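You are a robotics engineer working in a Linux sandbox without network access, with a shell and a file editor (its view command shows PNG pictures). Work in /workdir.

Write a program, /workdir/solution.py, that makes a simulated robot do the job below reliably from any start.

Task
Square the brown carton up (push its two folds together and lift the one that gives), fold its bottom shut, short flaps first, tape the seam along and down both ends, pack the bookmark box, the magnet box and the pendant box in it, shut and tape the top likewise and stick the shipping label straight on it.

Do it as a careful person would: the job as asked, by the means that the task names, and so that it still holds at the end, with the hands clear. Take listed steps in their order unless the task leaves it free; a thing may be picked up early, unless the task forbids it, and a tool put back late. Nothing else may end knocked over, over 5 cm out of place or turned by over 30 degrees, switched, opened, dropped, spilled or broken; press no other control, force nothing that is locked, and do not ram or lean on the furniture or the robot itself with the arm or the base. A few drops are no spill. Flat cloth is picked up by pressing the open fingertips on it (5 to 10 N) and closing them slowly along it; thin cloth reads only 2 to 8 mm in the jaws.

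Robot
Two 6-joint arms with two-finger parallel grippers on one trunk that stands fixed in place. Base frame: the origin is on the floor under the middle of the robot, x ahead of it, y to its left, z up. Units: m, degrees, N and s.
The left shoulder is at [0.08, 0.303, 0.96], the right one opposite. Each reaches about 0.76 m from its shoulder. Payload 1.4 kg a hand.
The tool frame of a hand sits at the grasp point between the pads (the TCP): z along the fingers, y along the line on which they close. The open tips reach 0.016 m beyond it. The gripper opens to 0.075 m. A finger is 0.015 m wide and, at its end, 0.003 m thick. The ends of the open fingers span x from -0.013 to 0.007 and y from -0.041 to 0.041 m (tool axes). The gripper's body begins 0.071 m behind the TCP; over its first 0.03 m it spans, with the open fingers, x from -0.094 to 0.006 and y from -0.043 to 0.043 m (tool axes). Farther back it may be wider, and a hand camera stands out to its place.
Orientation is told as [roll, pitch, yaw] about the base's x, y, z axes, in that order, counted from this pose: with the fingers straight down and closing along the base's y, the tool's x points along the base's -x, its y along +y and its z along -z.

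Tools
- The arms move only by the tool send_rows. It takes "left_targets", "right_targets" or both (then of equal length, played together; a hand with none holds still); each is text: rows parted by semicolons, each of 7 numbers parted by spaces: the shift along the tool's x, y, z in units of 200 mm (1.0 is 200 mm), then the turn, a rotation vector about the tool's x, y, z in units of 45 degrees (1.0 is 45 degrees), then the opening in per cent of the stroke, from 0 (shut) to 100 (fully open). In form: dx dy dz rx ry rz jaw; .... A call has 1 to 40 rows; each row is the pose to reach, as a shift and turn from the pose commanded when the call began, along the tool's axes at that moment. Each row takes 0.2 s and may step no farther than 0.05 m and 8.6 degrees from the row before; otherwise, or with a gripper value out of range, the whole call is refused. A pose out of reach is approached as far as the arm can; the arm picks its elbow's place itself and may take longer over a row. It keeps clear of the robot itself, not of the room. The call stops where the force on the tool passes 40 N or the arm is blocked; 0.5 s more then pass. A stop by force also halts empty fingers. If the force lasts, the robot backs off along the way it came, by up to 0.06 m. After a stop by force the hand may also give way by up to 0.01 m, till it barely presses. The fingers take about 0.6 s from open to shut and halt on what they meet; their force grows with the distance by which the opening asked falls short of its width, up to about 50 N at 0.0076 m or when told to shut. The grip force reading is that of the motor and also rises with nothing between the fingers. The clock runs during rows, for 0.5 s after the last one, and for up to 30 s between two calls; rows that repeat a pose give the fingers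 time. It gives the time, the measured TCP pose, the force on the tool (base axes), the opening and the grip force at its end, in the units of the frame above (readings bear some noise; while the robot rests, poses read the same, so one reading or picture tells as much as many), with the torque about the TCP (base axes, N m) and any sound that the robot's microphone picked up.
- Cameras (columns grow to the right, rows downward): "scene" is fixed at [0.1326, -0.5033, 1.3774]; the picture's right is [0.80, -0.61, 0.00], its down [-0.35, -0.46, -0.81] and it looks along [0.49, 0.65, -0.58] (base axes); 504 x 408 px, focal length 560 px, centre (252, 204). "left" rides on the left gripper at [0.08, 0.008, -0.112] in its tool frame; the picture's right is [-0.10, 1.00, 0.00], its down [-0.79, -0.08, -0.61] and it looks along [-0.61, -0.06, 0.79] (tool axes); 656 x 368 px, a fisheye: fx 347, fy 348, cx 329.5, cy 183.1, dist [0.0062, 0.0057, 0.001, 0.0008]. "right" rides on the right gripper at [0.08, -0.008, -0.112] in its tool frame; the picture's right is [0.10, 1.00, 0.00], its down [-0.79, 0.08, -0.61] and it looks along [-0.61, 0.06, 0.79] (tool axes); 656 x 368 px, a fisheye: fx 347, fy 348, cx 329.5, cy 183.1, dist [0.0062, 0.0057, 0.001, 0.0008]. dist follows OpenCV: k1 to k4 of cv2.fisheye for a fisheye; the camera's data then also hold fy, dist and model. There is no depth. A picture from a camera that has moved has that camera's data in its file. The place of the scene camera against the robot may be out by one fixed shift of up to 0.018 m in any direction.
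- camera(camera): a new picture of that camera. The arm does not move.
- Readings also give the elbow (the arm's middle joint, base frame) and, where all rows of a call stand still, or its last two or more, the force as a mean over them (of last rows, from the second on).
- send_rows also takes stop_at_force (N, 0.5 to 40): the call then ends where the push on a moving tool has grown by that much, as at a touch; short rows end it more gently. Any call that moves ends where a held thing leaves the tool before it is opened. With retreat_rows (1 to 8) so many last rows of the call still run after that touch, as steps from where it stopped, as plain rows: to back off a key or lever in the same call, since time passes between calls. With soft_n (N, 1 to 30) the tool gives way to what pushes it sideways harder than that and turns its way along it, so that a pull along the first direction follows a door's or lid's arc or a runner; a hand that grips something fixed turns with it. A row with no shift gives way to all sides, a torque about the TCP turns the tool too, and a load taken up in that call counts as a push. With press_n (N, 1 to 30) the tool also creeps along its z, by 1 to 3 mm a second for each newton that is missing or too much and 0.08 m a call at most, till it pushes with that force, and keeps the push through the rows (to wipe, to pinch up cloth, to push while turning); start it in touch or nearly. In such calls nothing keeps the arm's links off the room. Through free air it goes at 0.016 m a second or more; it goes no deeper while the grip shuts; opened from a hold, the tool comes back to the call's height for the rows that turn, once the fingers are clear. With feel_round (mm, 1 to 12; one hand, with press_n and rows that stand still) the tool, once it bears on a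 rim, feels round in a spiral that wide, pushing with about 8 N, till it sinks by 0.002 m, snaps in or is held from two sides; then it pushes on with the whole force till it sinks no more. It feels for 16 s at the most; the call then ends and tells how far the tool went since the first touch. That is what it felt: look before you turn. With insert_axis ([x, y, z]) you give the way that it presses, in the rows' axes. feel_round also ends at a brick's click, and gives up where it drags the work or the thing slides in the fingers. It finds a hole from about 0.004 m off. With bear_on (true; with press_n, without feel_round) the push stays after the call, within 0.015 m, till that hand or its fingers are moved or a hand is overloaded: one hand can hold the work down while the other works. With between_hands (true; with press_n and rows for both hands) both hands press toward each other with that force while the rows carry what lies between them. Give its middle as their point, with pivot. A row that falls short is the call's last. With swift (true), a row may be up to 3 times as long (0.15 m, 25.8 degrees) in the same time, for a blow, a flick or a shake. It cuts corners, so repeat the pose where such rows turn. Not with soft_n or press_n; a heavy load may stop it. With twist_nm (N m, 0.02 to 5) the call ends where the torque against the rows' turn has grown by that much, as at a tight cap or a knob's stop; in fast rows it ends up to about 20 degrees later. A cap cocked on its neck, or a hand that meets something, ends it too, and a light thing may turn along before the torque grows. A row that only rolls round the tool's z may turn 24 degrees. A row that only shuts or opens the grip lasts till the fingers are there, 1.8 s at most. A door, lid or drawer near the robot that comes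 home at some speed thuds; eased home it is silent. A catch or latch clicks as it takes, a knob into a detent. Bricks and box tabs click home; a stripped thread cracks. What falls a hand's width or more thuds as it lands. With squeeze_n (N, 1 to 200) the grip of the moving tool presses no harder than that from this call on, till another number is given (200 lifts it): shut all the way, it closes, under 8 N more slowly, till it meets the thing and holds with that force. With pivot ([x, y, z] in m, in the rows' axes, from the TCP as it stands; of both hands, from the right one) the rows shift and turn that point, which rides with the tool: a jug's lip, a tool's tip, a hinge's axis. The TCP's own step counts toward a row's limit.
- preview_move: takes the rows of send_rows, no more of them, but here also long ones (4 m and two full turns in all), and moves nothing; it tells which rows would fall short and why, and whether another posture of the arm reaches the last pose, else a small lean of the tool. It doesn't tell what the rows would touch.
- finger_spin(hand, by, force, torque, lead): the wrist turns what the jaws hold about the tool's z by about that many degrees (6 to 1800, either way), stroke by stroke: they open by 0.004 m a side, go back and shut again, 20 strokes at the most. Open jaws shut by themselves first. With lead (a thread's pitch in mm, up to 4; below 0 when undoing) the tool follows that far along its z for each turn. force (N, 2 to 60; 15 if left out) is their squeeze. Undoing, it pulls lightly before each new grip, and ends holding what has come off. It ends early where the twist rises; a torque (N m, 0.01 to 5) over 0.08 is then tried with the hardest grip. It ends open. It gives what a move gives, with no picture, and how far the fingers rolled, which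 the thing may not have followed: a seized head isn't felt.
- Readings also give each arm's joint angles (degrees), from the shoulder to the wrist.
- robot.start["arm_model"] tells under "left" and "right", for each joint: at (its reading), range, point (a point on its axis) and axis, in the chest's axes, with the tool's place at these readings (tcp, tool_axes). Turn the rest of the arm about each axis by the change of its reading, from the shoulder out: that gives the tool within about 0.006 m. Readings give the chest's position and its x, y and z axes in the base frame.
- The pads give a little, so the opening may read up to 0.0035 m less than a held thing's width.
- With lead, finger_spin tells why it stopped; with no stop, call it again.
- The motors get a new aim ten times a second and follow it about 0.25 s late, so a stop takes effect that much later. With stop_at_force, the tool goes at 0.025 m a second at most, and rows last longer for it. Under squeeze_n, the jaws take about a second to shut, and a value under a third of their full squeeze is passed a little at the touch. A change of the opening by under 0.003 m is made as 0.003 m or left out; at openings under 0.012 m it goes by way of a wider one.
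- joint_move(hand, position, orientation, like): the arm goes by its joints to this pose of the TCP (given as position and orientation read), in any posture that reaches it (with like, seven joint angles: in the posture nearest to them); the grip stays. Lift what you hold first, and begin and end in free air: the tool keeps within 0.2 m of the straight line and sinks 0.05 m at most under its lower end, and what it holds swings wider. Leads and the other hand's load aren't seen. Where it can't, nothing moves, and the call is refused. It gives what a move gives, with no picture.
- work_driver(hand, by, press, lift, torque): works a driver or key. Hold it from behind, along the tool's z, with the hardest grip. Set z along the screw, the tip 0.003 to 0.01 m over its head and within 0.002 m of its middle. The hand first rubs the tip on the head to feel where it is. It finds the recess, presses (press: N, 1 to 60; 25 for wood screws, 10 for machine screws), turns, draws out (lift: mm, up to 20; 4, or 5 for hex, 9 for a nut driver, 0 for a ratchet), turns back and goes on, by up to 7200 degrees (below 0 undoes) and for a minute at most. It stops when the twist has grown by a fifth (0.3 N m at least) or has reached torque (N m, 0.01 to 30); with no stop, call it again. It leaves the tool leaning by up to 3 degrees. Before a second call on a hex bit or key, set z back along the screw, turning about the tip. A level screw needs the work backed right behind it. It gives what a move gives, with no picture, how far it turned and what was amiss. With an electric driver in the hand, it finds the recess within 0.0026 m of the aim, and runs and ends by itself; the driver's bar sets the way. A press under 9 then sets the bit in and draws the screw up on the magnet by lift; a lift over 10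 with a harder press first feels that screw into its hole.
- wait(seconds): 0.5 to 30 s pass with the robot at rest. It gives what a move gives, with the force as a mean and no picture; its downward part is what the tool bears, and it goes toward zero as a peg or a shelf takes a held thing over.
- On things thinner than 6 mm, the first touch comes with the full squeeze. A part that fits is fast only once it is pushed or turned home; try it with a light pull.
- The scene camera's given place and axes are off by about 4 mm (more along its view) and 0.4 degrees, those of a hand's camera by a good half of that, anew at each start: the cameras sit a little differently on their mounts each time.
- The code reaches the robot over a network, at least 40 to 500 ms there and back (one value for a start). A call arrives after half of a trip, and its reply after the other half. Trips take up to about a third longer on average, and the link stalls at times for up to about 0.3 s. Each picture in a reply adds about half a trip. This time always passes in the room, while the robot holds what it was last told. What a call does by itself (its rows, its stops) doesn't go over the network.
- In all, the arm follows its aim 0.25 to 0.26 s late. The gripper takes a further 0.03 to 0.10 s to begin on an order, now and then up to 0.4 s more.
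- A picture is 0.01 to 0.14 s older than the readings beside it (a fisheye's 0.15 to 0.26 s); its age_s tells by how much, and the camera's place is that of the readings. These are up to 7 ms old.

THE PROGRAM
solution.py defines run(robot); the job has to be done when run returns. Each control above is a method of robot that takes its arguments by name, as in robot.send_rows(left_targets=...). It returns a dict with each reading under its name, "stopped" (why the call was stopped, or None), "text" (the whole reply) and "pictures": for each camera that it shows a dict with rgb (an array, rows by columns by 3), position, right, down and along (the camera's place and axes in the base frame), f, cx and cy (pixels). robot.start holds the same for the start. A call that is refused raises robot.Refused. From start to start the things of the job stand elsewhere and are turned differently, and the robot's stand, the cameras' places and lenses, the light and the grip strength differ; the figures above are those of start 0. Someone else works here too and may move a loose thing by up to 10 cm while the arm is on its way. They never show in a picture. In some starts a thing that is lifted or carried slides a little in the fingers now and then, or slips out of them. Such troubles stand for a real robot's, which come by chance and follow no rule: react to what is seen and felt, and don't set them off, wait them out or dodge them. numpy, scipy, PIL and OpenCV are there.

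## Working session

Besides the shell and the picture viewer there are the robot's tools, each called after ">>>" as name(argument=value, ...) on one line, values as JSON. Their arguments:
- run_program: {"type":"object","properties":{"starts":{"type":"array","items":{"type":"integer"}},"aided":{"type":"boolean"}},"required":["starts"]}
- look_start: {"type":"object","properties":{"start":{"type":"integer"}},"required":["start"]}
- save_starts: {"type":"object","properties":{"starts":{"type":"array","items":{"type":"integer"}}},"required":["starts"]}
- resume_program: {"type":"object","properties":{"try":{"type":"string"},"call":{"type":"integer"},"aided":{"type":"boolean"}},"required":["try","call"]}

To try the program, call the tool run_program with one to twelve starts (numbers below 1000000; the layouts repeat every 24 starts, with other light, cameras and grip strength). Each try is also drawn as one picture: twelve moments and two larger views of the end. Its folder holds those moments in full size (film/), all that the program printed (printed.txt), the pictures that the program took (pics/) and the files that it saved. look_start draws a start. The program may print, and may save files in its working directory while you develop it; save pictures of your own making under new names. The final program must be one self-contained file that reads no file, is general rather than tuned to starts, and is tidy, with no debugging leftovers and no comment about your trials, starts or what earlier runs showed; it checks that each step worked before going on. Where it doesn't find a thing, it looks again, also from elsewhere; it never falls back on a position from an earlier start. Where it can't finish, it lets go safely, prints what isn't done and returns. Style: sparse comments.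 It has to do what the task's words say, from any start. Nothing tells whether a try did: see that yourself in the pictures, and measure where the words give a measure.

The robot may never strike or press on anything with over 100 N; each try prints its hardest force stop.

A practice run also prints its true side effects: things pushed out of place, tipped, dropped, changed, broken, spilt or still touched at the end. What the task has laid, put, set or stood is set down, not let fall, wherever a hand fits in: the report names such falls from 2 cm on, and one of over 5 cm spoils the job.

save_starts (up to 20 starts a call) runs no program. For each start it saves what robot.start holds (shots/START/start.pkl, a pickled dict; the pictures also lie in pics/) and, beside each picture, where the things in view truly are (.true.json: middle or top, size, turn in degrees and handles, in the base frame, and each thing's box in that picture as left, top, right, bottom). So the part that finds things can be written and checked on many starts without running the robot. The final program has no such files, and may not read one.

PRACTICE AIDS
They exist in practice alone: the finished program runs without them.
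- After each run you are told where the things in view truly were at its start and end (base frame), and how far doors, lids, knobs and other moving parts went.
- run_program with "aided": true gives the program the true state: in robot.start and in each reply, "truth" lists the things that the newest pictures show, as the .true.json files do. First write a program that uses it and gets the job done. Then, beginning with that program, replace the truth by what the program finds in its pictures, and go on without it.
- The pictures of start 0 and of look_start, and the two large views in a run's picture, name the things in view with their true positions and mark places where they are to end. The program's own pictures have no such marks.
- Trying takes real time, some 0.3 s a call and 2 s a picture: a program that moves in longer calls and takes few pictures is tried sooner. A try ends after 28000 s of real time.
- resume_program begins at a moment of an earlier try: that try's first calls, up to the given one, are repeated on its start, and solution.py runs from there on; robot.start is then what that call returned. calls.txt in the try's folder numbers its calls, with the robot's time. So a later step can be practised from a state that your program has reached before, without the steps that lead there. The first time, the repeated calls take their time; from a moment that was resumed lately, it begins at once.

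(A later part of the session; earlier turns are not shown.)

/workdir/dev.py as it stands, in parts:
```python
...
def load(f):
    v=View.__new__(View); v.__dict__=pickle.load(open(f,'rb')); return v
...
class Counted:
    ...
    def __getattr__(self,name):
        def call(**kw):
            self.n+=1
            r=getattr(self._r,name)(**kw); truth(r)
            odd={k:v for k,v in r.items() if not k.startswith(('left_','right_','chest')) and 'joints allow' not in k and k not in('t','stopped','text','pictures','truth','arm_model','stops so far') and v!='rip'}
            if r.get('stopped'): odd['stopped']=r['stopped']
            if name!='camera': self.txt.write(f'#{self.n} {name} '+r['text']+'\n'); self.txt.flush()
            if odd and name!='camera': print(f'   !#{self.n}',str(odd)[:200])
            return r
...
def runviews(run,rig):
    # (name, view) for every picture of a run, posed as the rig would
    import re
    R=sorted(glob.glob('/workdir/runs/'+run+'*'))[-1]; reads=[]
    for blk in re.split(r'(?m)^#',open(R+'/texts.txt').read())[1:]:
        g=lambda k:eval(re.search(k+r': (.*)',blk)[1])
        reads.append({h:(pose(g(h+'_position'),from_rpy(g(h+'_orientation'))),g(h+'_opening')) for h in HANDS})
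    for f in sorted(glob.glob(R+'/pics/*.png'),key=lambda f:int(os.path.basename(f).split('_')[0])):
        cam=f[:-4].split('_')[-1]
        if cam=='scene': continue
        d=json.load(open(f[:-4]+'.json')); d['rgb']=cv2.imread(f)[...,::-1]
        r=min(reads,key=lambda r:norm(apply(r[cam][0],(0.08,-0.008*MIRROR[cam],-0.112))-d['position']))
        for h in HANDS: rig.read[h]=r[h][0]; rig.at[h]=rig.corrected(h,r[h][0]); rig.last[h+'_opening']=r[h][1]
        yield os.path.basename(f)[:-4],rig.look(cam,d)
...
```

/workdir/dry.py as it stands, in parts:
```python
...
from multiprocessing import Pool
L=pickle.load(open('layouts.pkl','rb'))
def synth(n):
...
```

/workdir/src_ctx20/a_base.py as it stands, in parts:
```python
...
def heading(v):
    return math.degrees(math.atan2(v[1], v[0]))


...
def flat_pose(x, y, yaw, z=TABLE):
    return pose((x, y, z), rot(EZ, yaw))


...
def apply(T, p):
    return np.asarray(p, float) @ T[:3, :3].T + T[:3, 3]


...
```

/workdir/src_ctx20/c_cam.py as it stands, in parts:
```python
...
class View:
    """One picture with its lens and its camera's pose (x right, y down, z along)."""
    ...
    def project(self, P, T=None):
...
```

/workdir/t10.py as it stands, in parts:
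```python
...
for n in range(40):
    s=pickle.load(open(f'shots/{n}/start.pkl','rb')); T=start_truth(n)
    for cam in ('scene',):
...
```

```bash
cd /workdir && cat > t98.py <<'E'
from dev import *
L=pickle.load(open('layouts.pkl','rb'))
ims=[]
for n in (22,20,9,0,13,21):
    s=pickle.load(open(f'shots/{n}/start.pkl','rb')); d=s['pictures']['scene']; v=View(d,None)
    R=flat_pose(0,0,15*round(heading(L[n]['edge'][:3,0])/15))
    xs,ys=np.arange(1.0,0.1,-0.003),np.arange(0.8,-0.8,-0.003)
    P=apply(R,np.array([(x,y,0) for x in xs for y in ys])); uv=v.project(P).astype(np.float32).reshape(len(xs),len(ys),2)
    im=cv2.remap(np.array(d['rgb'],np.uint8),uv[...,0],uv[...,1],cv2.INTER_LINEAR)[...,::-1].copy()
    for y in np.arange(-0.7,0.71,0.1): u=int((0.8-y)/0.003); cv2.line(im,(u,0),(u,300),(0,255,0) if abs(y)<0.01 else (0,120,0),1); cv2.putText(im,'%.1f'%y,(u-10,295),0,0.3,(0,255,255))
    cv2.putText(im,str(n),(5,15),0,0.6,(0,255,255)); ims.append(im); print(n,np.round(d['position'],2))
cv2.imwrite('v/m.png',np.vstack([np.hstack(ims[i:i+2]) for i in (0,2,4)]))
E
python3 t98.py
```

```text
22 [ 0.3  -0.04  1.74]
20 [ 0.19 -0.56  1.47]
9 [-0.08 -1.19  1.9 ]
0 [ 0.13 -0.5   1.38]
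13 [ 0.31 -0.79  1.41]
21 [ 0.15 -0.69  1.38]
```

View /workdir/v/m.png

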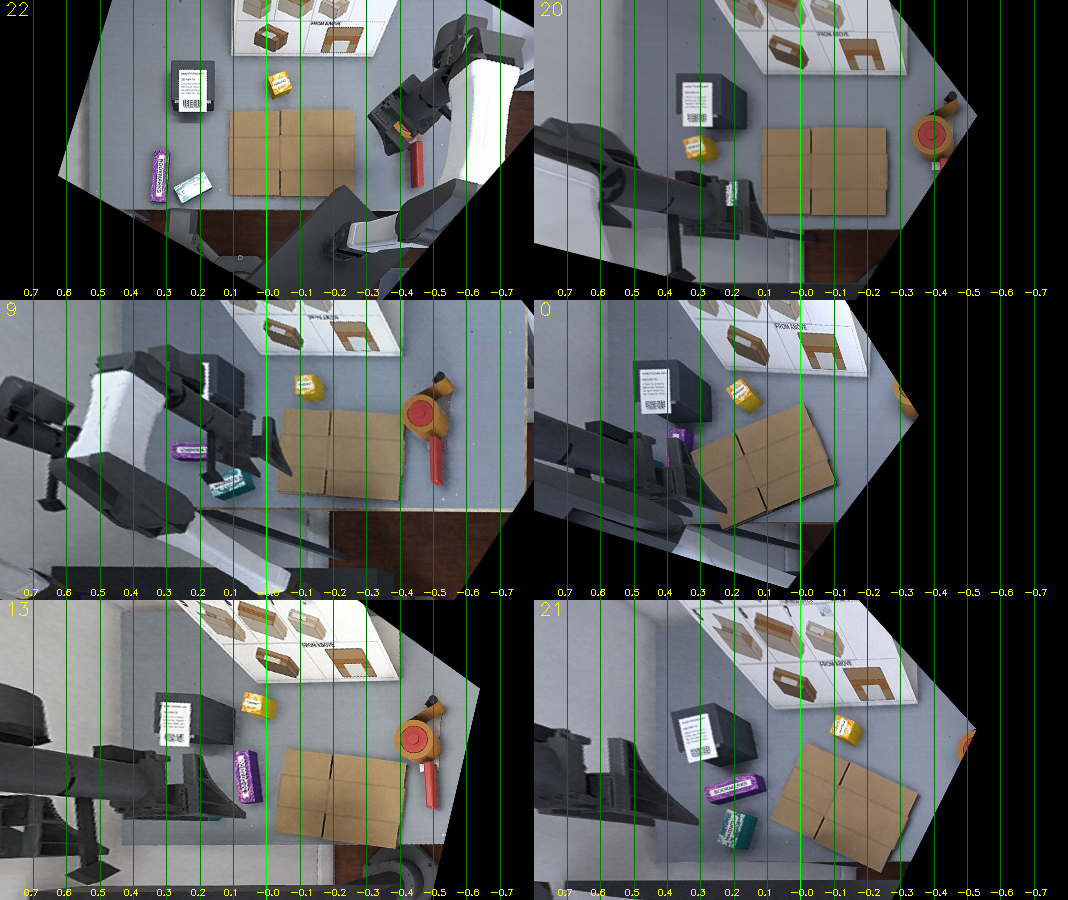

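```bash
cd /workdir && cat src/j_place.py
```

```text
# ---------------------------------------------------------------- the work place

BODY = [Block(pose((-0.1, 0, 0.45)), (0.25, 0.6, 0.45)), Block(pose((-0.1, 0, 0.45)), (0.273, 0.6, 0.42)),
        Block(pose((-0.05, 0, 1.1)), (0.09, 0.1, 0.4))]
GUN_PARTS = (((-0.085, -0.018, 0.029), (0.07, 0.013, 0.029)), ((0.037, 0.0075, 0.029), (0.053, 0.053, 0.029)),
             ((0.12, -0.04, 0.029), (0.035, 0.025, 0.029)))
FLAT_BULK = ((0.075, 0, 0.006), (0.185, FLAP_END, 0.006))


def lying(T, size):
    return Block(up(T, size[2] / 2), np.asarray(size) / 2)


def gun_blocks(G):
    return [Block(G @ pose(centre), half) for centre, half in GUN_PARTS]


def beside(balls, blocks):
    return min([1.0] + [float((b.distance(balls[:, :3]) - balls[:, 3]).min()) for b in blocks])


def footprint(C, hand, T):
    """The room, lined up with the frame C, that a hand at T takes near the table."""
    balls = placed(inv(C), np.vstack([arm_balls(hand, T, 0), placed(T, tip_balls(0))]))
    low = balls[balls[:, 2] - balls[:, 3] < 0.048]
    a, b = (low[:, :3] - low[:, 3:]).min(0), (low[:, :3] + low[:, 3:]).max(0)
    return Block(C @ pose((a + b) / 2), (b - a) / 2 + (0.004, 0.004, 0.1))


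def first_good(options, score, enough):
    """The first option that scores enough, else the best; and its score."""
    best = (None, -1.0)
    for option in options:
        value = score(option)
        if value > best[1]:
            best = (option, value)
        if value >= enough:
            break
    return best


class Place:
    """What stands where, how to look at it, and free travel between it."""

    def __init__(self, robot):
        self.rig = Rig(robot)
        self.boxes, self.gun, self.label, self.carton = {}, None, None, None
        self.form, self.shear, self.folded, self.bulk = None, 88.0, 0.0, FLAT_BULK
        self.edge, self.facing, self.wall, self.back = None, 0.0, 0.41, 0.39
        self.load, self.carried, self.station = dict.fromkeys(HANDS), None, None
        self.gun_home = self.gun_turned = self.bending = self.lost = None

    def set_edge(self, edge):
        self.edge, self.facing = edge, 15 * round(heading(edge[:3, 0]) / 15)

    def spot(self, ahead, left, yaw=0.0):
        """A pose on the table, counted from the robot's middle along the table's axes."""
        return flat_pose(0, 0, self.facing) @ flat_pose(ahead, left, yaw, 0)

    def leftward(self, point):
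        return point[1] * cos(self.facing) - point[0] * sin(self.facing)

    def posture(self, hand, swing=4, lean=0, elbow=92, wrist=68):
        """A pose that faces the table; without angles, the one at rest."""
        return arm_frames(hand, vec(swing + MIRROR[hand] * self.facing, lean, elbow, wrist, 90, 0))[-1]

    def blocks(self, *skip):
        out = BODY + [Block(self.spot(0.4, self.wall + 0.5), (1.0, 0.5, 1.0)),
                      Block(self.edge @ pose((self.back, 0, 0), rot(EY, 20)) @ pose((0.2, 0, 0.1)), (0.2, 0.32, 0.25))]
        out += [lying(T, BOXES[name][1]) for name, T in self.boxes.items() if name not in skip]
        if self.gun is not None and "gun" not in skip:
            out += gun_blocks(self.gun)
        if self.label is not None and "label" not in skip:
            out += [lying(self.label @ pose((0.026, 0, 0)), (0.12, 0.118, FEEDER_TOP)), Block(up(self.label, FEEDER_TOP), (*LABEL_HALF, 0))]
        if self.carton is not None and "carton" not in skip:
            out.append(Block(self.carton @ pose(self.bulk[0]), self.bulk[1]))
        return out

    def on_table(self, points):
        """How far the points stay behind the table's front edge."""
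        return float(apply(inv(self.edge), points[..., :3])[..., 0].min())

    def slack(self, hand, poses, blocks, jaw=0.0, partner=None):
        """The least clearance (m) over some poses; a degree of room in the joints counts as 2 mm."""
        least = room(hand, *poses) * 0.002
        for T in poses if least > 0 else ():
            balls = arm_balls(hand, T, jaw)
            least = min(least, clearance(balls, blocks), beside(placed(T, tip_balls(jaw)), blocks),
                        1.0 if partner is None else apart(balls, partner))
            if least > 0 and beside(balls, BODY) < 0.045:
                # The robot keeps clear of itself by its own readings.
                least = min(least, beside(arm_balls(hand, self.rig.corrected(hand, T, -1), jaw), BODY))
        return least

    def partner(self, hand):
        """The other arm: where it is, and where the robot takes it to be from this one."""
        h, rig = other(hand), self.rig
        balls = np.vstack([arm_balls(h, rig.at[h], rig.jaw[h]),
                           arm_balls(h, rig.read[h], rig.jaw[h]) + (rig.at[hand] - rig.read[hand])[:, 3]])
        return balls if self.load[h] is None else np.vstack([balls, placed(rig.at[h], self.load[h])])

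    def travel(self, hand, goal, jaw=None, extra=()):
        rig, load, blocks, stops = self.rig, self.load[hand], self.blocks() + list(extra), 0
        for attempt in range(5):
            way = free_way(hand, rig.cmd[hand], goal, blocks, self.partner(hand), load, rig.jaw[hand] if jaw is None else jaw, stops)
            stop = rig.move(speed=0.2 if load is None else 0.14, turn=40, jaw=jaw, **{hand: way})
            off = gap(rig.at[hand], goal)
            held_up = stop or off[0] > 0.035 or off[1] > 10
            if off[0] > 0.005 and load is None or held_up: print("  travel off", hand, stop, np.round(off, 3), (rig.at[hand] - goal)[:3, 3])  # DEBUG
            if not held_up and (off[0] < 0.008 or load is not None or attempt > stops):
                return
            rig.resync(hand)
            if held_up:
                stops += 1
                steps = [shifted(rig.cmd[hand], 0.025 * unit(d)) for d in itertools.product((-1, 0, 1), (-1, 0, 1), (0, 1)) if any(d)]
                rig.move(speed=0.06, **{hand: max(steps, key=lambda T: self.slack(hand, [T], blocks, rig.jaw[hand], self.partner(hand)))})
        raise Failed(f"the {hand} arm does not get through")

    def rest(self, *hands):
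        for h in hands:
            if max(gap(self.rig.cmd[h], self.posture(h))) > 0.01:
                self.travel(h, self.posture(h), jaw=0.0)

    def back_off(self):
        rig = self.rig
        rig.resync(*HANDS)
        rig.move(speed=0.06, **{h: up(rig.at[h], 0.04) for h in HANDS})

    def snapshot(self, hand):
        self.rig.wait(0.5)
        return self.rig.look(hand)

    def view_from(self, hand, target, distances=(0.22, 0.3), elevations=(50, 90), near=None, avoid=(), extra=(), show=None, side=EZ):
        """A picture of a point from its given side, in a posture close to near and far from the pictures in avoid."""
        blocks, partner = self.blocks() + list(extra), self.partner(hand)
        q = solve_arm(hand, self.rig.cmd[hand] if near is None else near)[0]

        def cost(T):
            eye = apply(T, CAMERA)
            return (np.abs(solve_arm(hand, T)[0] - q).max() + 600 * max(0, 0.52 - unit(eye - target) @ side)
                    + (0 if show is None else 250 * (1 - in_sight(T, show)))
                    + sum(1500 * max(0, 0.15 - norm(eye - v.T[:3, 3])) for v in avoid))

        for T in sorted(viewpoints(hand, target, distances, elevations, 4000, 0 if show is None else 32), key=cost):
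            if self.slack(hand, [T], blocks, partner=partner) > 0.02:
                self.travel(hand, T, jaw=0.0, extra=extra)
                return [self.snapshot(hand)]
        return []

    def seek(self, finder, name, hand, target, views=(), **where):
        """Run a finder on the given pictures, then on new ones from further places."""
        views = list(views)
        found = finder(views) if views else None
        for attempt in range(4):
            if found is not None:
                return found
            if attempt == 2:
                where.update(distances=(0.3, 0.45), elevations=(35, 90))
            views += self.view_from(hand, target, avoid=views, **where)
            found = finder(views[-1:]) if views else None
            if found is None and attempt:
                found = finder(views + [self.rig.look("scene")])
        if found is None:
            raise Failed(f"the {name} is not to be seen")
        return found

    def hunt(self, finder, name, near, views=(), extra=()):
        """Like seek, but all over the table, beginning near a point."""
        views = list(views)
        spots = [apply(self.edge, (x, y, 0)) for x in (0.1, 0.3) for y in (-0.58, -0.38, -0.14, 0.14, 0.36)]
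        spots = [near] + sorted(spots, key=lambda spot: norm(spot - near))
        found = finder(views) if views else None
        while found is None and spots:
            spot = spots.pop(0)
            hand = HANDS[int(spot[1] < 0)]
            self.rest(other(hand))
            new = self.view_from(hand, spot, (0.28, 0.42), (42, 90), extra=extra)
            views += new
            found = finder(new) if new else None
            found = finder(views) if found is None and len(views) > 1 else found
        if found is None:
            raise Failed(f"the {name} is not to be seen")
        return found

    def inspect(self, finder, old, name, hand, grasp, target, jaw, show=None):
        """Find a thing anew from close by, if possible with the hand already turned for its grasp."""
        T, views = tip_at(target, grasp[:3, :3], (-0.03, 0, 0.105)), []
        if unit(apply(T, CAMERA) - target)[2] > 0.65 and self.slack(hand, [T], self.blocks(), jaw, self.partner(hand)) > 0.012:
            self.travel(hand, T, jaw=jaw)
            views = [self.snapshot(hand)]
        try:
            return self.seek(lambda views: finder(views, old), name, hand, target, views, near=up(grasp, 0.08), show=show)
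        except Failed:
            return self.hunt(finder, name, target)

    def set_carton(self, T, form):
        self.carton, self.form = T, form
        self.bulk = ((0, 0, form.half[2]), form.half + 0.003)

    def view_carton(self, hand, finder):
        near = on_end(self.carton, hand, -0.02, self.form.height + 0.03, 20, off=0.05)
        end = MIRROR[hand] * HALF_L
        show = [(end, y, z) for y in (-0.04, 0.04) for z in np.linspace(0.02, self.form.height - 0.02, 4)]
        show += [self.form.half * (x, y, z) for x in (-1, 1) for y in (-1, 1) for z in (0, 2)]
        return self.seek(finder, "carton", hand, apply(self.carton, (0, 0, self.form.half[2])), distances=(0.33, 0.42),
                         elevations=(32, 55), near=near, show=apply(self.carton, show), side=-inward(self.carton, hand))

    def measure(self, *hands):
        """Find the opened carton anew with each of these hands; returns each picture with its own finding."""
        def finder(views):
            T, shear, share = find_carton(views[-1], self.form, self.carton)
            if share < 0.6 or gap(T, self.carton)[0] > 0.04:
                T, shear, share = find_carton(views[-1], self.form, self.carton, (0, -25, 25, -50, 50))
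            T = T @ flat_pose(0, 0, 180 * (T[1, 0] > 0), 0)
            if share > 0.4:
                self.carton = T
            return (views[-1], T, shear) if share > 0.6 and views[-1].name in HANDS else None

        for _ in range(2):
            before, found = self.carton, []
            for h in hands:
                found.append(self.view_carton(h, finder))
            self.carton, self.shear = blend(found[0][1], found[-1][1], 0.5), (found[0][2] + found[-1][2]) / 2
            if gap(before, self.carton)[0] < 0.04:
                break
        return [f[:2] for f in found]

    def survey(self):
        rig = self.rig
        views = [rig.look(c, data) for c, data in rig.robot.start["pictures"].items()]
        clutter = [Block(pose((0.8, 0, TABLE)), (0.6, 1.0, FEEDER_TOP))]
        for _ in range(3):
            flat = spot_flat(views)
            if flat is None:
                rig.move(**{h: self.posture(h) for h in HANDS})
                views = [rig.look(c) for c in ("scene",) + HANDS]
                continue
            self.set_edge(find_table_edge(views, flat, flat @ flat_pose(0.075, -FLAP_END, 90, 0)))
            self.rest("right", "left")
            views = [self.snapshot(h) for h in HANDS]
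            for h in HANDS:
                blocks, partner = self.blocks() + clutter, self.partner(h)
                poses = [T for T in viewpoints(h, apply(flat, FLAT_BULK[0]), (0.29, 0.38), (50, 90), 2500)
                         if abs(T[:3, 1] @ flat[:3, 0]) > 0.45 and self.slack(h, [T], blocks, partner=partner) > 0.022]
                for T in varied(h, poses, 9, rig.cmd[h]) if poses else ():
                    self.travel(h, T, extra=clutter)
                    views.append(self.snapshot(h))
                self.travel(h, self.posture(h), extra=clutter)
            views.append(rig.look("scene"))
            self.carton, sound = adjust(rig, views, flat)
            if sound:
                break
            views = views[-1:] + [rig.look(c) for c in HANDS]
        else:
            raise Failed("the flat carton cannot be measured")
        self.set_edge(find_table_edge(views, self.carton, self.edge))
        left, right = apply(self.edge, (0.22, 0.32, 0)), apply(self.edge, (0.25, -0.35, 0))
        self.label = self.hunt(find_label, "label", left + self.edge[:3, 0] * 0.1, views, clutter)
        for name in BOXES:
            self.boxes[name] = self.hunt(lambda v: find_box(v, name), name + " box", left, views, clutter)
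        self.gun = self.hunt(find_gun, "tape gun", right, views, clutter)
        self.widen()

    def widen(self):
        """The wall and the leaflet lie beyond all things."""
        corners = [apply(T, BOXES[name][1] * (a, b, 0)) for name, T in self.boxes.items() for a in (-0.5, 0.5) for b in (-0.5, 0.5)]
        self.wall = max(self.wall, max(map(self.leftward, corners + [apply(self.label, (0, 0.06, 0))])) + 0.07)
        self.back = max(self.back, apply(inv(self.edge), corners)[:, 0].max() + 0.03)
```

```bash
cd /workdir && sed -n 1,330p src/m_job.py
```

```text
# ---------------------------------------------------------------- the carton

def both(function):
    return {h: function(h) for h in HANDS}


class Job(Gun):
    def far_room(self, C, deck):
        """The room in the right arm's joints at the far flap."""
        poses = over_long_flap(C, "right", deck), on_long_flap(C, "right", deck, 0, off=0.015)
        return room("right", *[self.rig.corrected("right", T, -1) for T in poses])

    def choose_station(self):
        """The carton's place for folding, taping and packing."""
        fixed = self.blocks("carton", "gun", *BOXES)
        body = np.array([(x, y, 0.02, 0.001) for x in np.linspace(-HALF_L, HALF_L, 7) for y in np.linspace(-HALF_W, HALF_W, 5)])
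        boxes = [lying(T, BOXES[name][1]) for name, T in self.boxes.items()]

        def score(C):
            deck, there = UPTURNED.height, placed(C, body)
            rooms = [room(h, on_short_flap(C, h, deck, 160, 4), on_long_flap(C, h, deck, 0, off=0.015)) for h in HANDS]
            rooms += [room("left", astride(C, deck + 0.08)), room("right", *packing_way(C, "bookmark", -7)), self.far_room(C, deck) / 2]
            gun = placed(rolling(C, -0.126, 0.05, 80), GUN_BALLS)
            rim = self.on_table(there)
            need = min(min(rooms) * 0.002, max(rim, 0.012), beside(there, fixed) - 0.02, beside(gun, fixed), 0.02)
            return (need + 0.3 * min(beside(there, boxes) - 0.03, 0) + np.interp(rim, (-0.1, -0.025, 0.012, 0.06), (-0.1, -0.01, 0, 0.0015))
                    - 0.02 * norm(C[:2, 3] - (0.43, -0.13)))

        spots = [flat_pose(x, y, yaw) for x in np.arange(0.42, 0.5, 0.01) for y in np.arange(-0.23, -0.065, 0.01) for yaw in (-89, -85)]
        self.station, value = first_good(spots, score, 1)
        if value < -0.03:
            raise Failed("there is no place to work on the carton")

    def plan_sliding(self):
        """A pose of the flat carton in which both hands get at its folds, and their poses for sliding it there."""
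        C, fixed = self.carton, self.blocks("carton", "gun", *BOXES)

        def score(F):
            return min(self.slack(h, [before_fold(F, h, z) for z in (0.008, 0.05)], fixed) for h in HANDS)

        def press_for(hand, places):
            options = [on_flat(hand, along, across, pitch) for pitch in (8, 16, 28, 40) for across in (-0.03, -0.07) for along in places]
            return first_good(options, lambda press: self.slack(hand, [blend(C, F, s) @ press for s in (0, 0.5, 1)], fixed), 0.015)[0]

        if score(C) > 0.008:
            return C, {}
        F = first_good([blend(C, self.station @ pose((-0.03, 0.02, 0)), s) for s in (0.25, 0.4, 0.55, 0.7, 0.85, 1)], score, 0.02)[0]
        return F, {"left": press_for("left", (-0.04, 0.0)), "right": press_for("right", (0.19, 0.15))}

    def plan_squaring(self, C):
        """Choose where the raised carton is bent over; returns the room that the squaring takes."""
        fixed, ahead = self.blocks("carton", "gun", *BOXES), self.station @ pose((0, 0.036, 0))
        leaning = np.array([(x, y, z, 0.005) for x, z in ((-0.2, 0.09), (-0.11, 0.01), (0, 0.01)) for y in (-0.12, 0, 0.12)])

        def score(D):
            right = [at_fold(D, "right", *fold_at(86))] + [on_ridge(D, a, 6) for a in (88, 134)]
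            return min(self.slack("right", right, fixed), self.slack("left", leaving_fold(D), fixed), beside(placed(D, leaning), fixed),
                       *[self.slack(h, [on_end(D, h, -0.034, HALF_W, 25, off=0.025)], BODY) for h in HANDS])

        within = sorted((C @ pose((s, 0, 0)) for s in np.arange(0.05, 0.111, 0.02)), key=lambda D: gap(D, ahead)[0])
        D = self.bending = first_good([blend(D, ahead, s) for s in (0, 0.25, 0.5, 0.75, 1) for D in within], score, 0.012)[0]
        tube = D @ pose((0, -0.036, 0))
        return ([Block(blend(C, D, s), (HALF_L, FLAP_END - 0.005, 0.1)) for s in (0.5, 1)] + [Block(D, (0.13, 0.11, 0.1))]
                + [footprint(C, h, before_fold(C, h, 0.008)) for h in HANDS]
                + [Block(blend(tube, self.station, s), (HALF_L + 0.012, HALF_W + 0.015, 0.1)) for s in (0, 0.25, 0.5, 0.75)])

    def make_room(self):
        for _ in range(4):
            self.choose_station()
            C, (F, presses) = self.carton, self.plan_sliding()
            keep_out = self.plan_squaring(F) + [Block(self.station, (HALF_L + 0.02, HALF_W + 0.025, 0.1))]
            for way in [blend(C, F, s) for s in (0.5, 1) if presses]:
                keep_out += [Block(way @ pose(FLAT_BULK[0]), FLAT_BULK[1])] + [footprint(way, h, way @ presses[h]) for h in HANDS]
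            self.rest("left")
            if self.gun_home is None:
                self.locate_gun(self.gun @ TURNING)
                self.gun_home = self.gun
            self.gun_turned = self.gun_spot(keep_out)
            self.turn_gun(self.gun_turned)
            self.clear_table(keep_out)
            if self.find_flat_again() < 0.02:
                if not presses:
                    return
                self.drag(self.carton, F, presses, 6)
                self.carton = F
                self.find_flat_again()
                print("   slid", gap(C, F), gap(self.carton, F))  # DEBUG
        raise Failed("the flat carton does not come to lie within reach")

    def find_flat_again(self):
        before, found = self.carton, []
        self.bulk, self.form, self.shear = FLAT_BULK, None, 88.0
        for h in HANDS:
            if apart(self.partner(h), arm_balls(h, at_fold(before, h, 0.075, 0.2), 0)) < 0.05:
                self.rest(other(h))
            near = at_fold(self.carton, h, 0.075 + 0.15 * MIRROR[h], 0.12)
            found.append(self.seek(lambda views: find_flat(views[-1:]), "flat carton", h, apply(self.carton, FLAT_BULK[0]),
                                   distances=(0.28, 0.36), near=near))
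        self.carton = blend(*found, 0.5)
        return gap(before, self.carton)[0]

    def feel_table(self, poses):
        """How far above or below these poses each hand meets the table: as measured, and as commanded."""
        rig, found = self.rig, {}
        rig.move(speed=0.06, **{h: up(T, 0.012) for h, T in poses.items()})
        rig.move(speed=0.02, hold=1, **{h: up(T, 0.008) for h, T in poses.items()})
        first = both(lambda h: (rig.at[h][2, 3] - rig.cmd[h][2, 3], rig.force(h)[2]))
        for height in np.arange(0.007, -0.018, -0.0012):
            todo = [h for h in poses if h not in found]
            if not todo:
                return found
            rig.move(hold=1, **{h: up(poses[h], height) for h in todo})
            for h in todo:
                lag, force = np.subtract((rig.at[h][2, 3] - rig.cmd[h][2, 3], rig.force(h)[2]), first[h])
                if lag > 0.0012 and force > 2 or force > 7:
                    found[h] = (rig.at[h][2, 3] - poses[h][2, 3], height)
        raise Failed("the table is not felt")

    def reach_folds(self, angle):
        """Bring the hands over the folds, and once more if the flat carton seems to have moved meanwhile."""
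        for check in (self.form is None, False):
            for h in HANDS:
                self.travel(h, before_fold(self.carton, h, 0.05, angle), jaw=0.0)
            seen = find_flat([self.rig.look("scene")]) if check else None
            if seen is None or gap(seen, self.carton)[0] < 0.025:
                return
            print("   seems moved", gap(seen, self.carton))  # DEBUG
            if self.find_flat_again() > 0.02:
                self.make_room()

    def raise_fold(self, hardest, rise):
        """Push the folds together and lift the right one till the end walls stand; tells whether it gave."""
        flat = self.form is None
        first = 2 if flat else 90 - self.shear
        self.reach_folds(first)
        rig, C, D = self.rig, self.carton, self.bending
        felt = self.feel_table({h: before_fold(C, h, 0, first) for h in HANDS[:1 + flat]})
        print("   felt", felt)  # DEBUG
        C = C @ pose((-0.011, 0, 0))
        level = {"left": felt["left"][1] + 0.001, "right": felt["right"][0] + 0.0063 + rise if flat else 0.0}
        crease = level["right"]

        def at_folds(F, angle, lifted=0.0, slack=0.0):
            along, height = fold_at(angle)
            return {"left": at_fold(F, "left", FOLD_A, level["left"] + lifted, lifted * 400),
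                    "right": at_fold(F, "right", along + slack, level["right"] + height)}

        def clamp(*stages, speed=0.03):
            paths = both(lambda h: [])
            for angle, force, *rest in stages:
                F, lifted = rest or (C, 0)
                along, height = fold_at(angle)
                push, poses = unit(F[:3, 0] * (along + 0.11) + EZ * height) * force, at_folds(F, angle, lifted)
                for h, load in (("left", push * (1, 1, 0)), ("right", -push)):
                    paths[h].append(pushing(h, poses[h], (load, apply(poses[h], (0.007, 0, 0.016)))))
            stop = rig.move(speed=speed, hold=2, **paths)
            st(rig, str(stages[-1][:2])); rig.look("scene"); print("      ", angles())  # DEBUG
            return stop, norm(apply(rig.at["left"], TIP) - apply(rig.at["right"], TIP))

        for slack in (0.025, 0.023):
            rig.move(speed=0.03, hold=1, **at_folds(C, first, slack=slack))
            level["right"] = crease - (rig.at["right"][2, 3] - rig.cmd["right"][2, 3])
        clamp((first, 0))
        if flat:
            stop, span = clamp((2, 7))
            for force in np.linspace(8, hardest, 5):
                stop = stop or clamp((8, force))[0]
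            if not stop:
                stop, shorter = clamp((14, 17), (20, 12), (30, 9), (35, 7), speed=0.05)
            if stop or shorter > span - 0.008:
                clamp((8, 6), (2, 3), speed=0.05)
                rig.move(**both(lambda h: [before_fold(self.carton, h, z) for z in (0.01, 0.05)]))
                self.set_carton(self.carton, TUBE)
                return False
        clamp(*[stage for stage in ((40, 6), (50, 5), (60, 4), (70, 3), (80, 3), (86, 3)) if stage[0] > first], speed=0.06)
        clamp((86, 1.5, C, 0.012))
        clamp(*[(86, 2.5, blend(C, D, s), 0.012) for s in (0.25, 0.5, 0.75, 1)], speed=0.05)
        rig.move(right=[on_ridge(D, 88, 4), on_ridge(D, 97, 6)], speed=0.04, hold=2)
        rig.move(left=leaving_fold(D))
        self.set_carton(D, TUBE)
        return True

    def bend_over(self, seconds):
        """Bend the walls' creases well past square, so that they spring back to it."""
        rig, C = self.rig, self.carton
        rig.move(right=[on_ridge(C, a, 6) for a in (105, 115, 125, 134)], speed=0.05)
        rig.wait(seconds)
        rig.move(right=[on_ridge(C, a, 3) for a in (125, 115, 105)] + [on_ridge(C, 95, 0), up(on_ridge(C, 92, 0), 0.04)], speed=0.05)

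    def square(self):
        for hardest, rise in ((26, 0), (26, 0.0015), (22, -0.001), (26, 0.0025), (28, 0), (26, 0.001)):
            if self.raise_fold(hardest, rise):
                self.bend_over(20)
            if self.form is TUBE:
                self.measure("right", "left")
                if self.shear < 12:
                    return
            if self.shear > 78 and self.find_flat_again() > 0.02:
                self.make_room()
        raise Failed("the carton does not square up")

    def hinge(self, keys, force, weight):
        """Take the carton between two fingertips and lead them through keys of (frame, across, height, pitch)."""
        def eased(hand, frame, across, height, pitch):
            options = [pitch + more for more in sorted(range(-40, 33, 4), key=abs)]
            pitch, value = first_good(options, lambda p: self.slack(hand, [on_end(frame, hand, across, height, p, off=0.025)], BODY), 0.008)
            if value < 0:
                raise Failed("the carton stands out of reach")
            return frame, hand, across, height, pitch

        rig, ways = self.rig, both(lambda h: [eased(h, *key) for key in keys])
        print("   pitches", [[k[4] for k in way] for way in ways.values()])  # DEBUG
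        for h in HANDS:
            self.travel(h, on_end(*ways[h][0], off=0.025), jaw=0.0)
        rig.move(speed=0.04, hold=2, **both(lambda h: [on_end(*ways[h][0], off=0.002), on_end(*ways[h][0], force)]))
        st(rig, "squeezed")  # DEBUG
        for part in (slice(1, -3), slice(-3, -1)):
            rig.move(speed=0.06, hold=2, **both(lambda h: [on_end(*key, force, 0, weight) for key in ways[h][part]]))
            if len(keys) > 6 and part.start == 1: rig.look("scene"); report(self); st(rig, "top")  # DEBUG
        rig.move(speed=0.03, hold=1, **both(lambda h: on_end(*ways[h][-1], force / 3)))
        rig.move(speed=0.05, **both(lambda h: [on_end(*ways[h][-1], off=off) for off in (0.003, 0.03)]))

    def stand_up(self):
        """Lift the tube off-centre, so that it swings bottom up, and set it on its top flaps."""
        keys = ((0, HALF_W, 30), (0, 0.125, 30), (0.15, 0.16, 30), (0.4, 0.175, 28), (0.8, 0.19, 25), (1, 0.18, 20), (1, 0.161, 20), (1, 0.153, 20))
        for force, across in ((6, -0.032), (8, -0.026), (7, -0.03), (10, -0.026), (6, -0.03)):
            if self.form is TALL:
                return self.settle()
            # The right fingertip grips a little higher, so that the squeeze works against the creases' spring.
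            start, end = self.carton @ pose((0.0014, across, 0), rot(EY, -1)), self.station @ flat_pose(0, 0, 1, 0)
            self.hinge([(blend(start, end, s), 0, height, pitch) for s, height, pitch in keys], force, 1.2)
            self.recognise(TALL, TUBE)
            if self.form is TUBE:
                self.measure(*HANDS)
        raise Failed("the carton does not stand up")

    def rack(self):
        """Squeeze the standing tube back into square."""
        shear = self.shear
        E = self.carton @ flat_pose(0, 0, -shear / 2, 0)
        for h in HANDS:
            self.travel(h, racking(E, h, shear, off=0.025), jaw=0.0)
        for keys in (((shear, 0), (shear, 2), (0, 4)), ((0, 0), (0, 0, 0.03))):
            self.rig.move(speed=0.03, hold=4, **both(lambda h: [racking(E, h, *key) for key in keys]))
            st(self.rig, "racked"); self.rig.look("scene"); report(self)  # DEBUG
        self.carton = E

    def astray(self, place):
        off = gap(self.carton, place)
        return off[0] > 0.02 or off[1] > 6

    def settle(self):
        """Measure the carton, and bring it back into square and to its station if need be."""
        for _ in range(6):
            found = self.measure(*HANDS)
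            if self.form is TALL and self.shear > 11:
                self.rack()
                continue
            if not self.astray(self.station):
                return found
            height, lift = (0.085, 0.0) if self.form in (OPEN, SHUT, AJAR[SHUT], GAPING[SHUT]) else (0.16, 0.01)
            keys = ((self.carton, 0), (self.carton, lift), (self.station, lift), (self.station, 0), (self.station, 0))
            self.hinge([(C, 0, height + z, 20) for C, z in keys], 7, 1.2 if lift else 0)
            self.carton = self.station
        raise Failed("the carton does not stay in its place")

    def fold_short_flaps(self, deck, seconds):
        """Both together, as far past level as the contents allow, so that they spring back to it."""
        rig, C = self.rig, self.carton

        def reached(hand):
            return min(range(45, 161, 5), key=lambda a: norm(apply(on_short_flap(C, hand, deck, a), TIP) - apply(rig.at[hand], TIP)))

        for h in HANDS:
            self.travel(h, on_short_flap(C, h, deck, 0, off=0.025), jaw=0.0)
        rig.move(speed=0.05, **both(lambda h: on_short_flap(C, h, deck, 0, off=0.003)))
        keys = [(a, 1.5) for a in range(15, 121, 15)] + [(135, 3.5), (145, 4.5), (155, 5.5)]
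        rig.move(speed=0.04, **both(lambda h: [on_short_flap(C, h, deck, *key) for key in keys[:6]]))
        stop = rig.move(speed=0.04, hold=1, options=GENTLY, **both(lambda h: [on_short_flap(C, h, deck, *key) for key in keys[6:]]))
        for h in [h for h in HANDS if stop and h not in stop]:
            rig.move(speed=0.04, hold=1, options=GENTLY, **{h: [on_short_flap(C, h, deck, *key) for key in keys if key[0] >= reached(h)]})
        rig.wait(seconds)
        st(rig, "short"); rig.look("scene"); print("      ", angles())  # DEBUG
        rig.move(speed=0.05, **both(lambda h: [on_short_flap(C, h, deck, min(a, reached(h))) for a in range(150, 40, -15)]
                                    + [up(on_short_flap(C, h, deck, 45, off=0.02), 0.04)]))

    def fold_long_flaps(self, deck, holder):
        """Both together, or one while the holder pins the carton by the other; returns the angle up to which the fingers had them."""
        rig, C, hands = self.rig, self.carton, [h for h in HANDS if h != holder]

        def at(hand, angle, force=0.0):
            return on_long_flap(C @ pose((0, -0.003 * angle / 90, 0)), hand, deck, angle, force)

        for h in ("right", "left"):
            self.travel(h, over_long_flap(C, h, deck), jaw=0.0)
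        rig.move(speed=0.05, **both(lambda h: [on_long_flap(C, h, deck, 0, off=off) for off in (0.015, 0.002)]))
        marks = np.arange(-10, 105, 1.0)
        tips = [np.array([apply(at(h, a), TIP) for a in marks]) for h in hands]
        angle, lags, forces = 20.0 if holder else 0.0, np.zeros(len(hands)), np.full(len(hands), 3.0)
        if holder:
            rig.move(speed=0.05, **both(lambda h: at(h, 25)))
            rig.move(speed=0.04, hold=2, **{holder: [at(holder, a, 2) for a in (40, 55, 70, 85)] + [at(holder, 90, 12)]})
            st(rig, "held"); rig.look("scene"); report(self)  # DEBUG
        for _ in range(48):
            goal = min(angle + (9 if 20 < angle < 50 else 12), 93)
            if rig.move(speed=0.05, hold=1, **{h: at(h, goal, force) for h, force in zip(hands, forces)}):
                break
            each = marks[[np.linalg.norm(way - apply(rig.at[h], TIP), axis=1).argmin() for h, way in zip(hands, tips)]]
            rig.look("scene"); print(f"     goal {goal:.0f} F {forces.round(1)}", each, angles())  # DEBUG
            leapt = angle > 25 and lags.max() > -1 and each.min() > goal + 4
            lags = goal - each - 3
            # Up to about 30 degrees the flaps may wedge on the short ones, and then give way at once.
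            forces = np.clip(forces + 0.2 * lags + 0.12 * lags.mean(), 2, np.interp(each.mean(), (20, 29, 36, 48), (11, 7, 7, 11)))
            if not holder and (leapt or angle > 55 and forces[1] > forces[0] + 2):
                angle = min(angle, 70)
                break
            angle = each.min()
            if angle > 84:
                break
        if angle > 78:
            rig.wait(8)
        back = [a for a in (75, 60, 45) if a < angle or holder] + [min(angle, 35)]
        rig.move(speed=0.06, **both(lambda h: [at(h, a if h == holder else min(a, angle)) for a in back]
                                    + [up(on_long_flap(C, h, deck, back[-1], off=0.015), 0.04)]))
        return angle

    def shut(self, form):
        """Fold the flaps of one face; the short ones are passed over once the long ones stand at an angle."""
        holder = None
        for seconds in [20] + [30] * 8:
```

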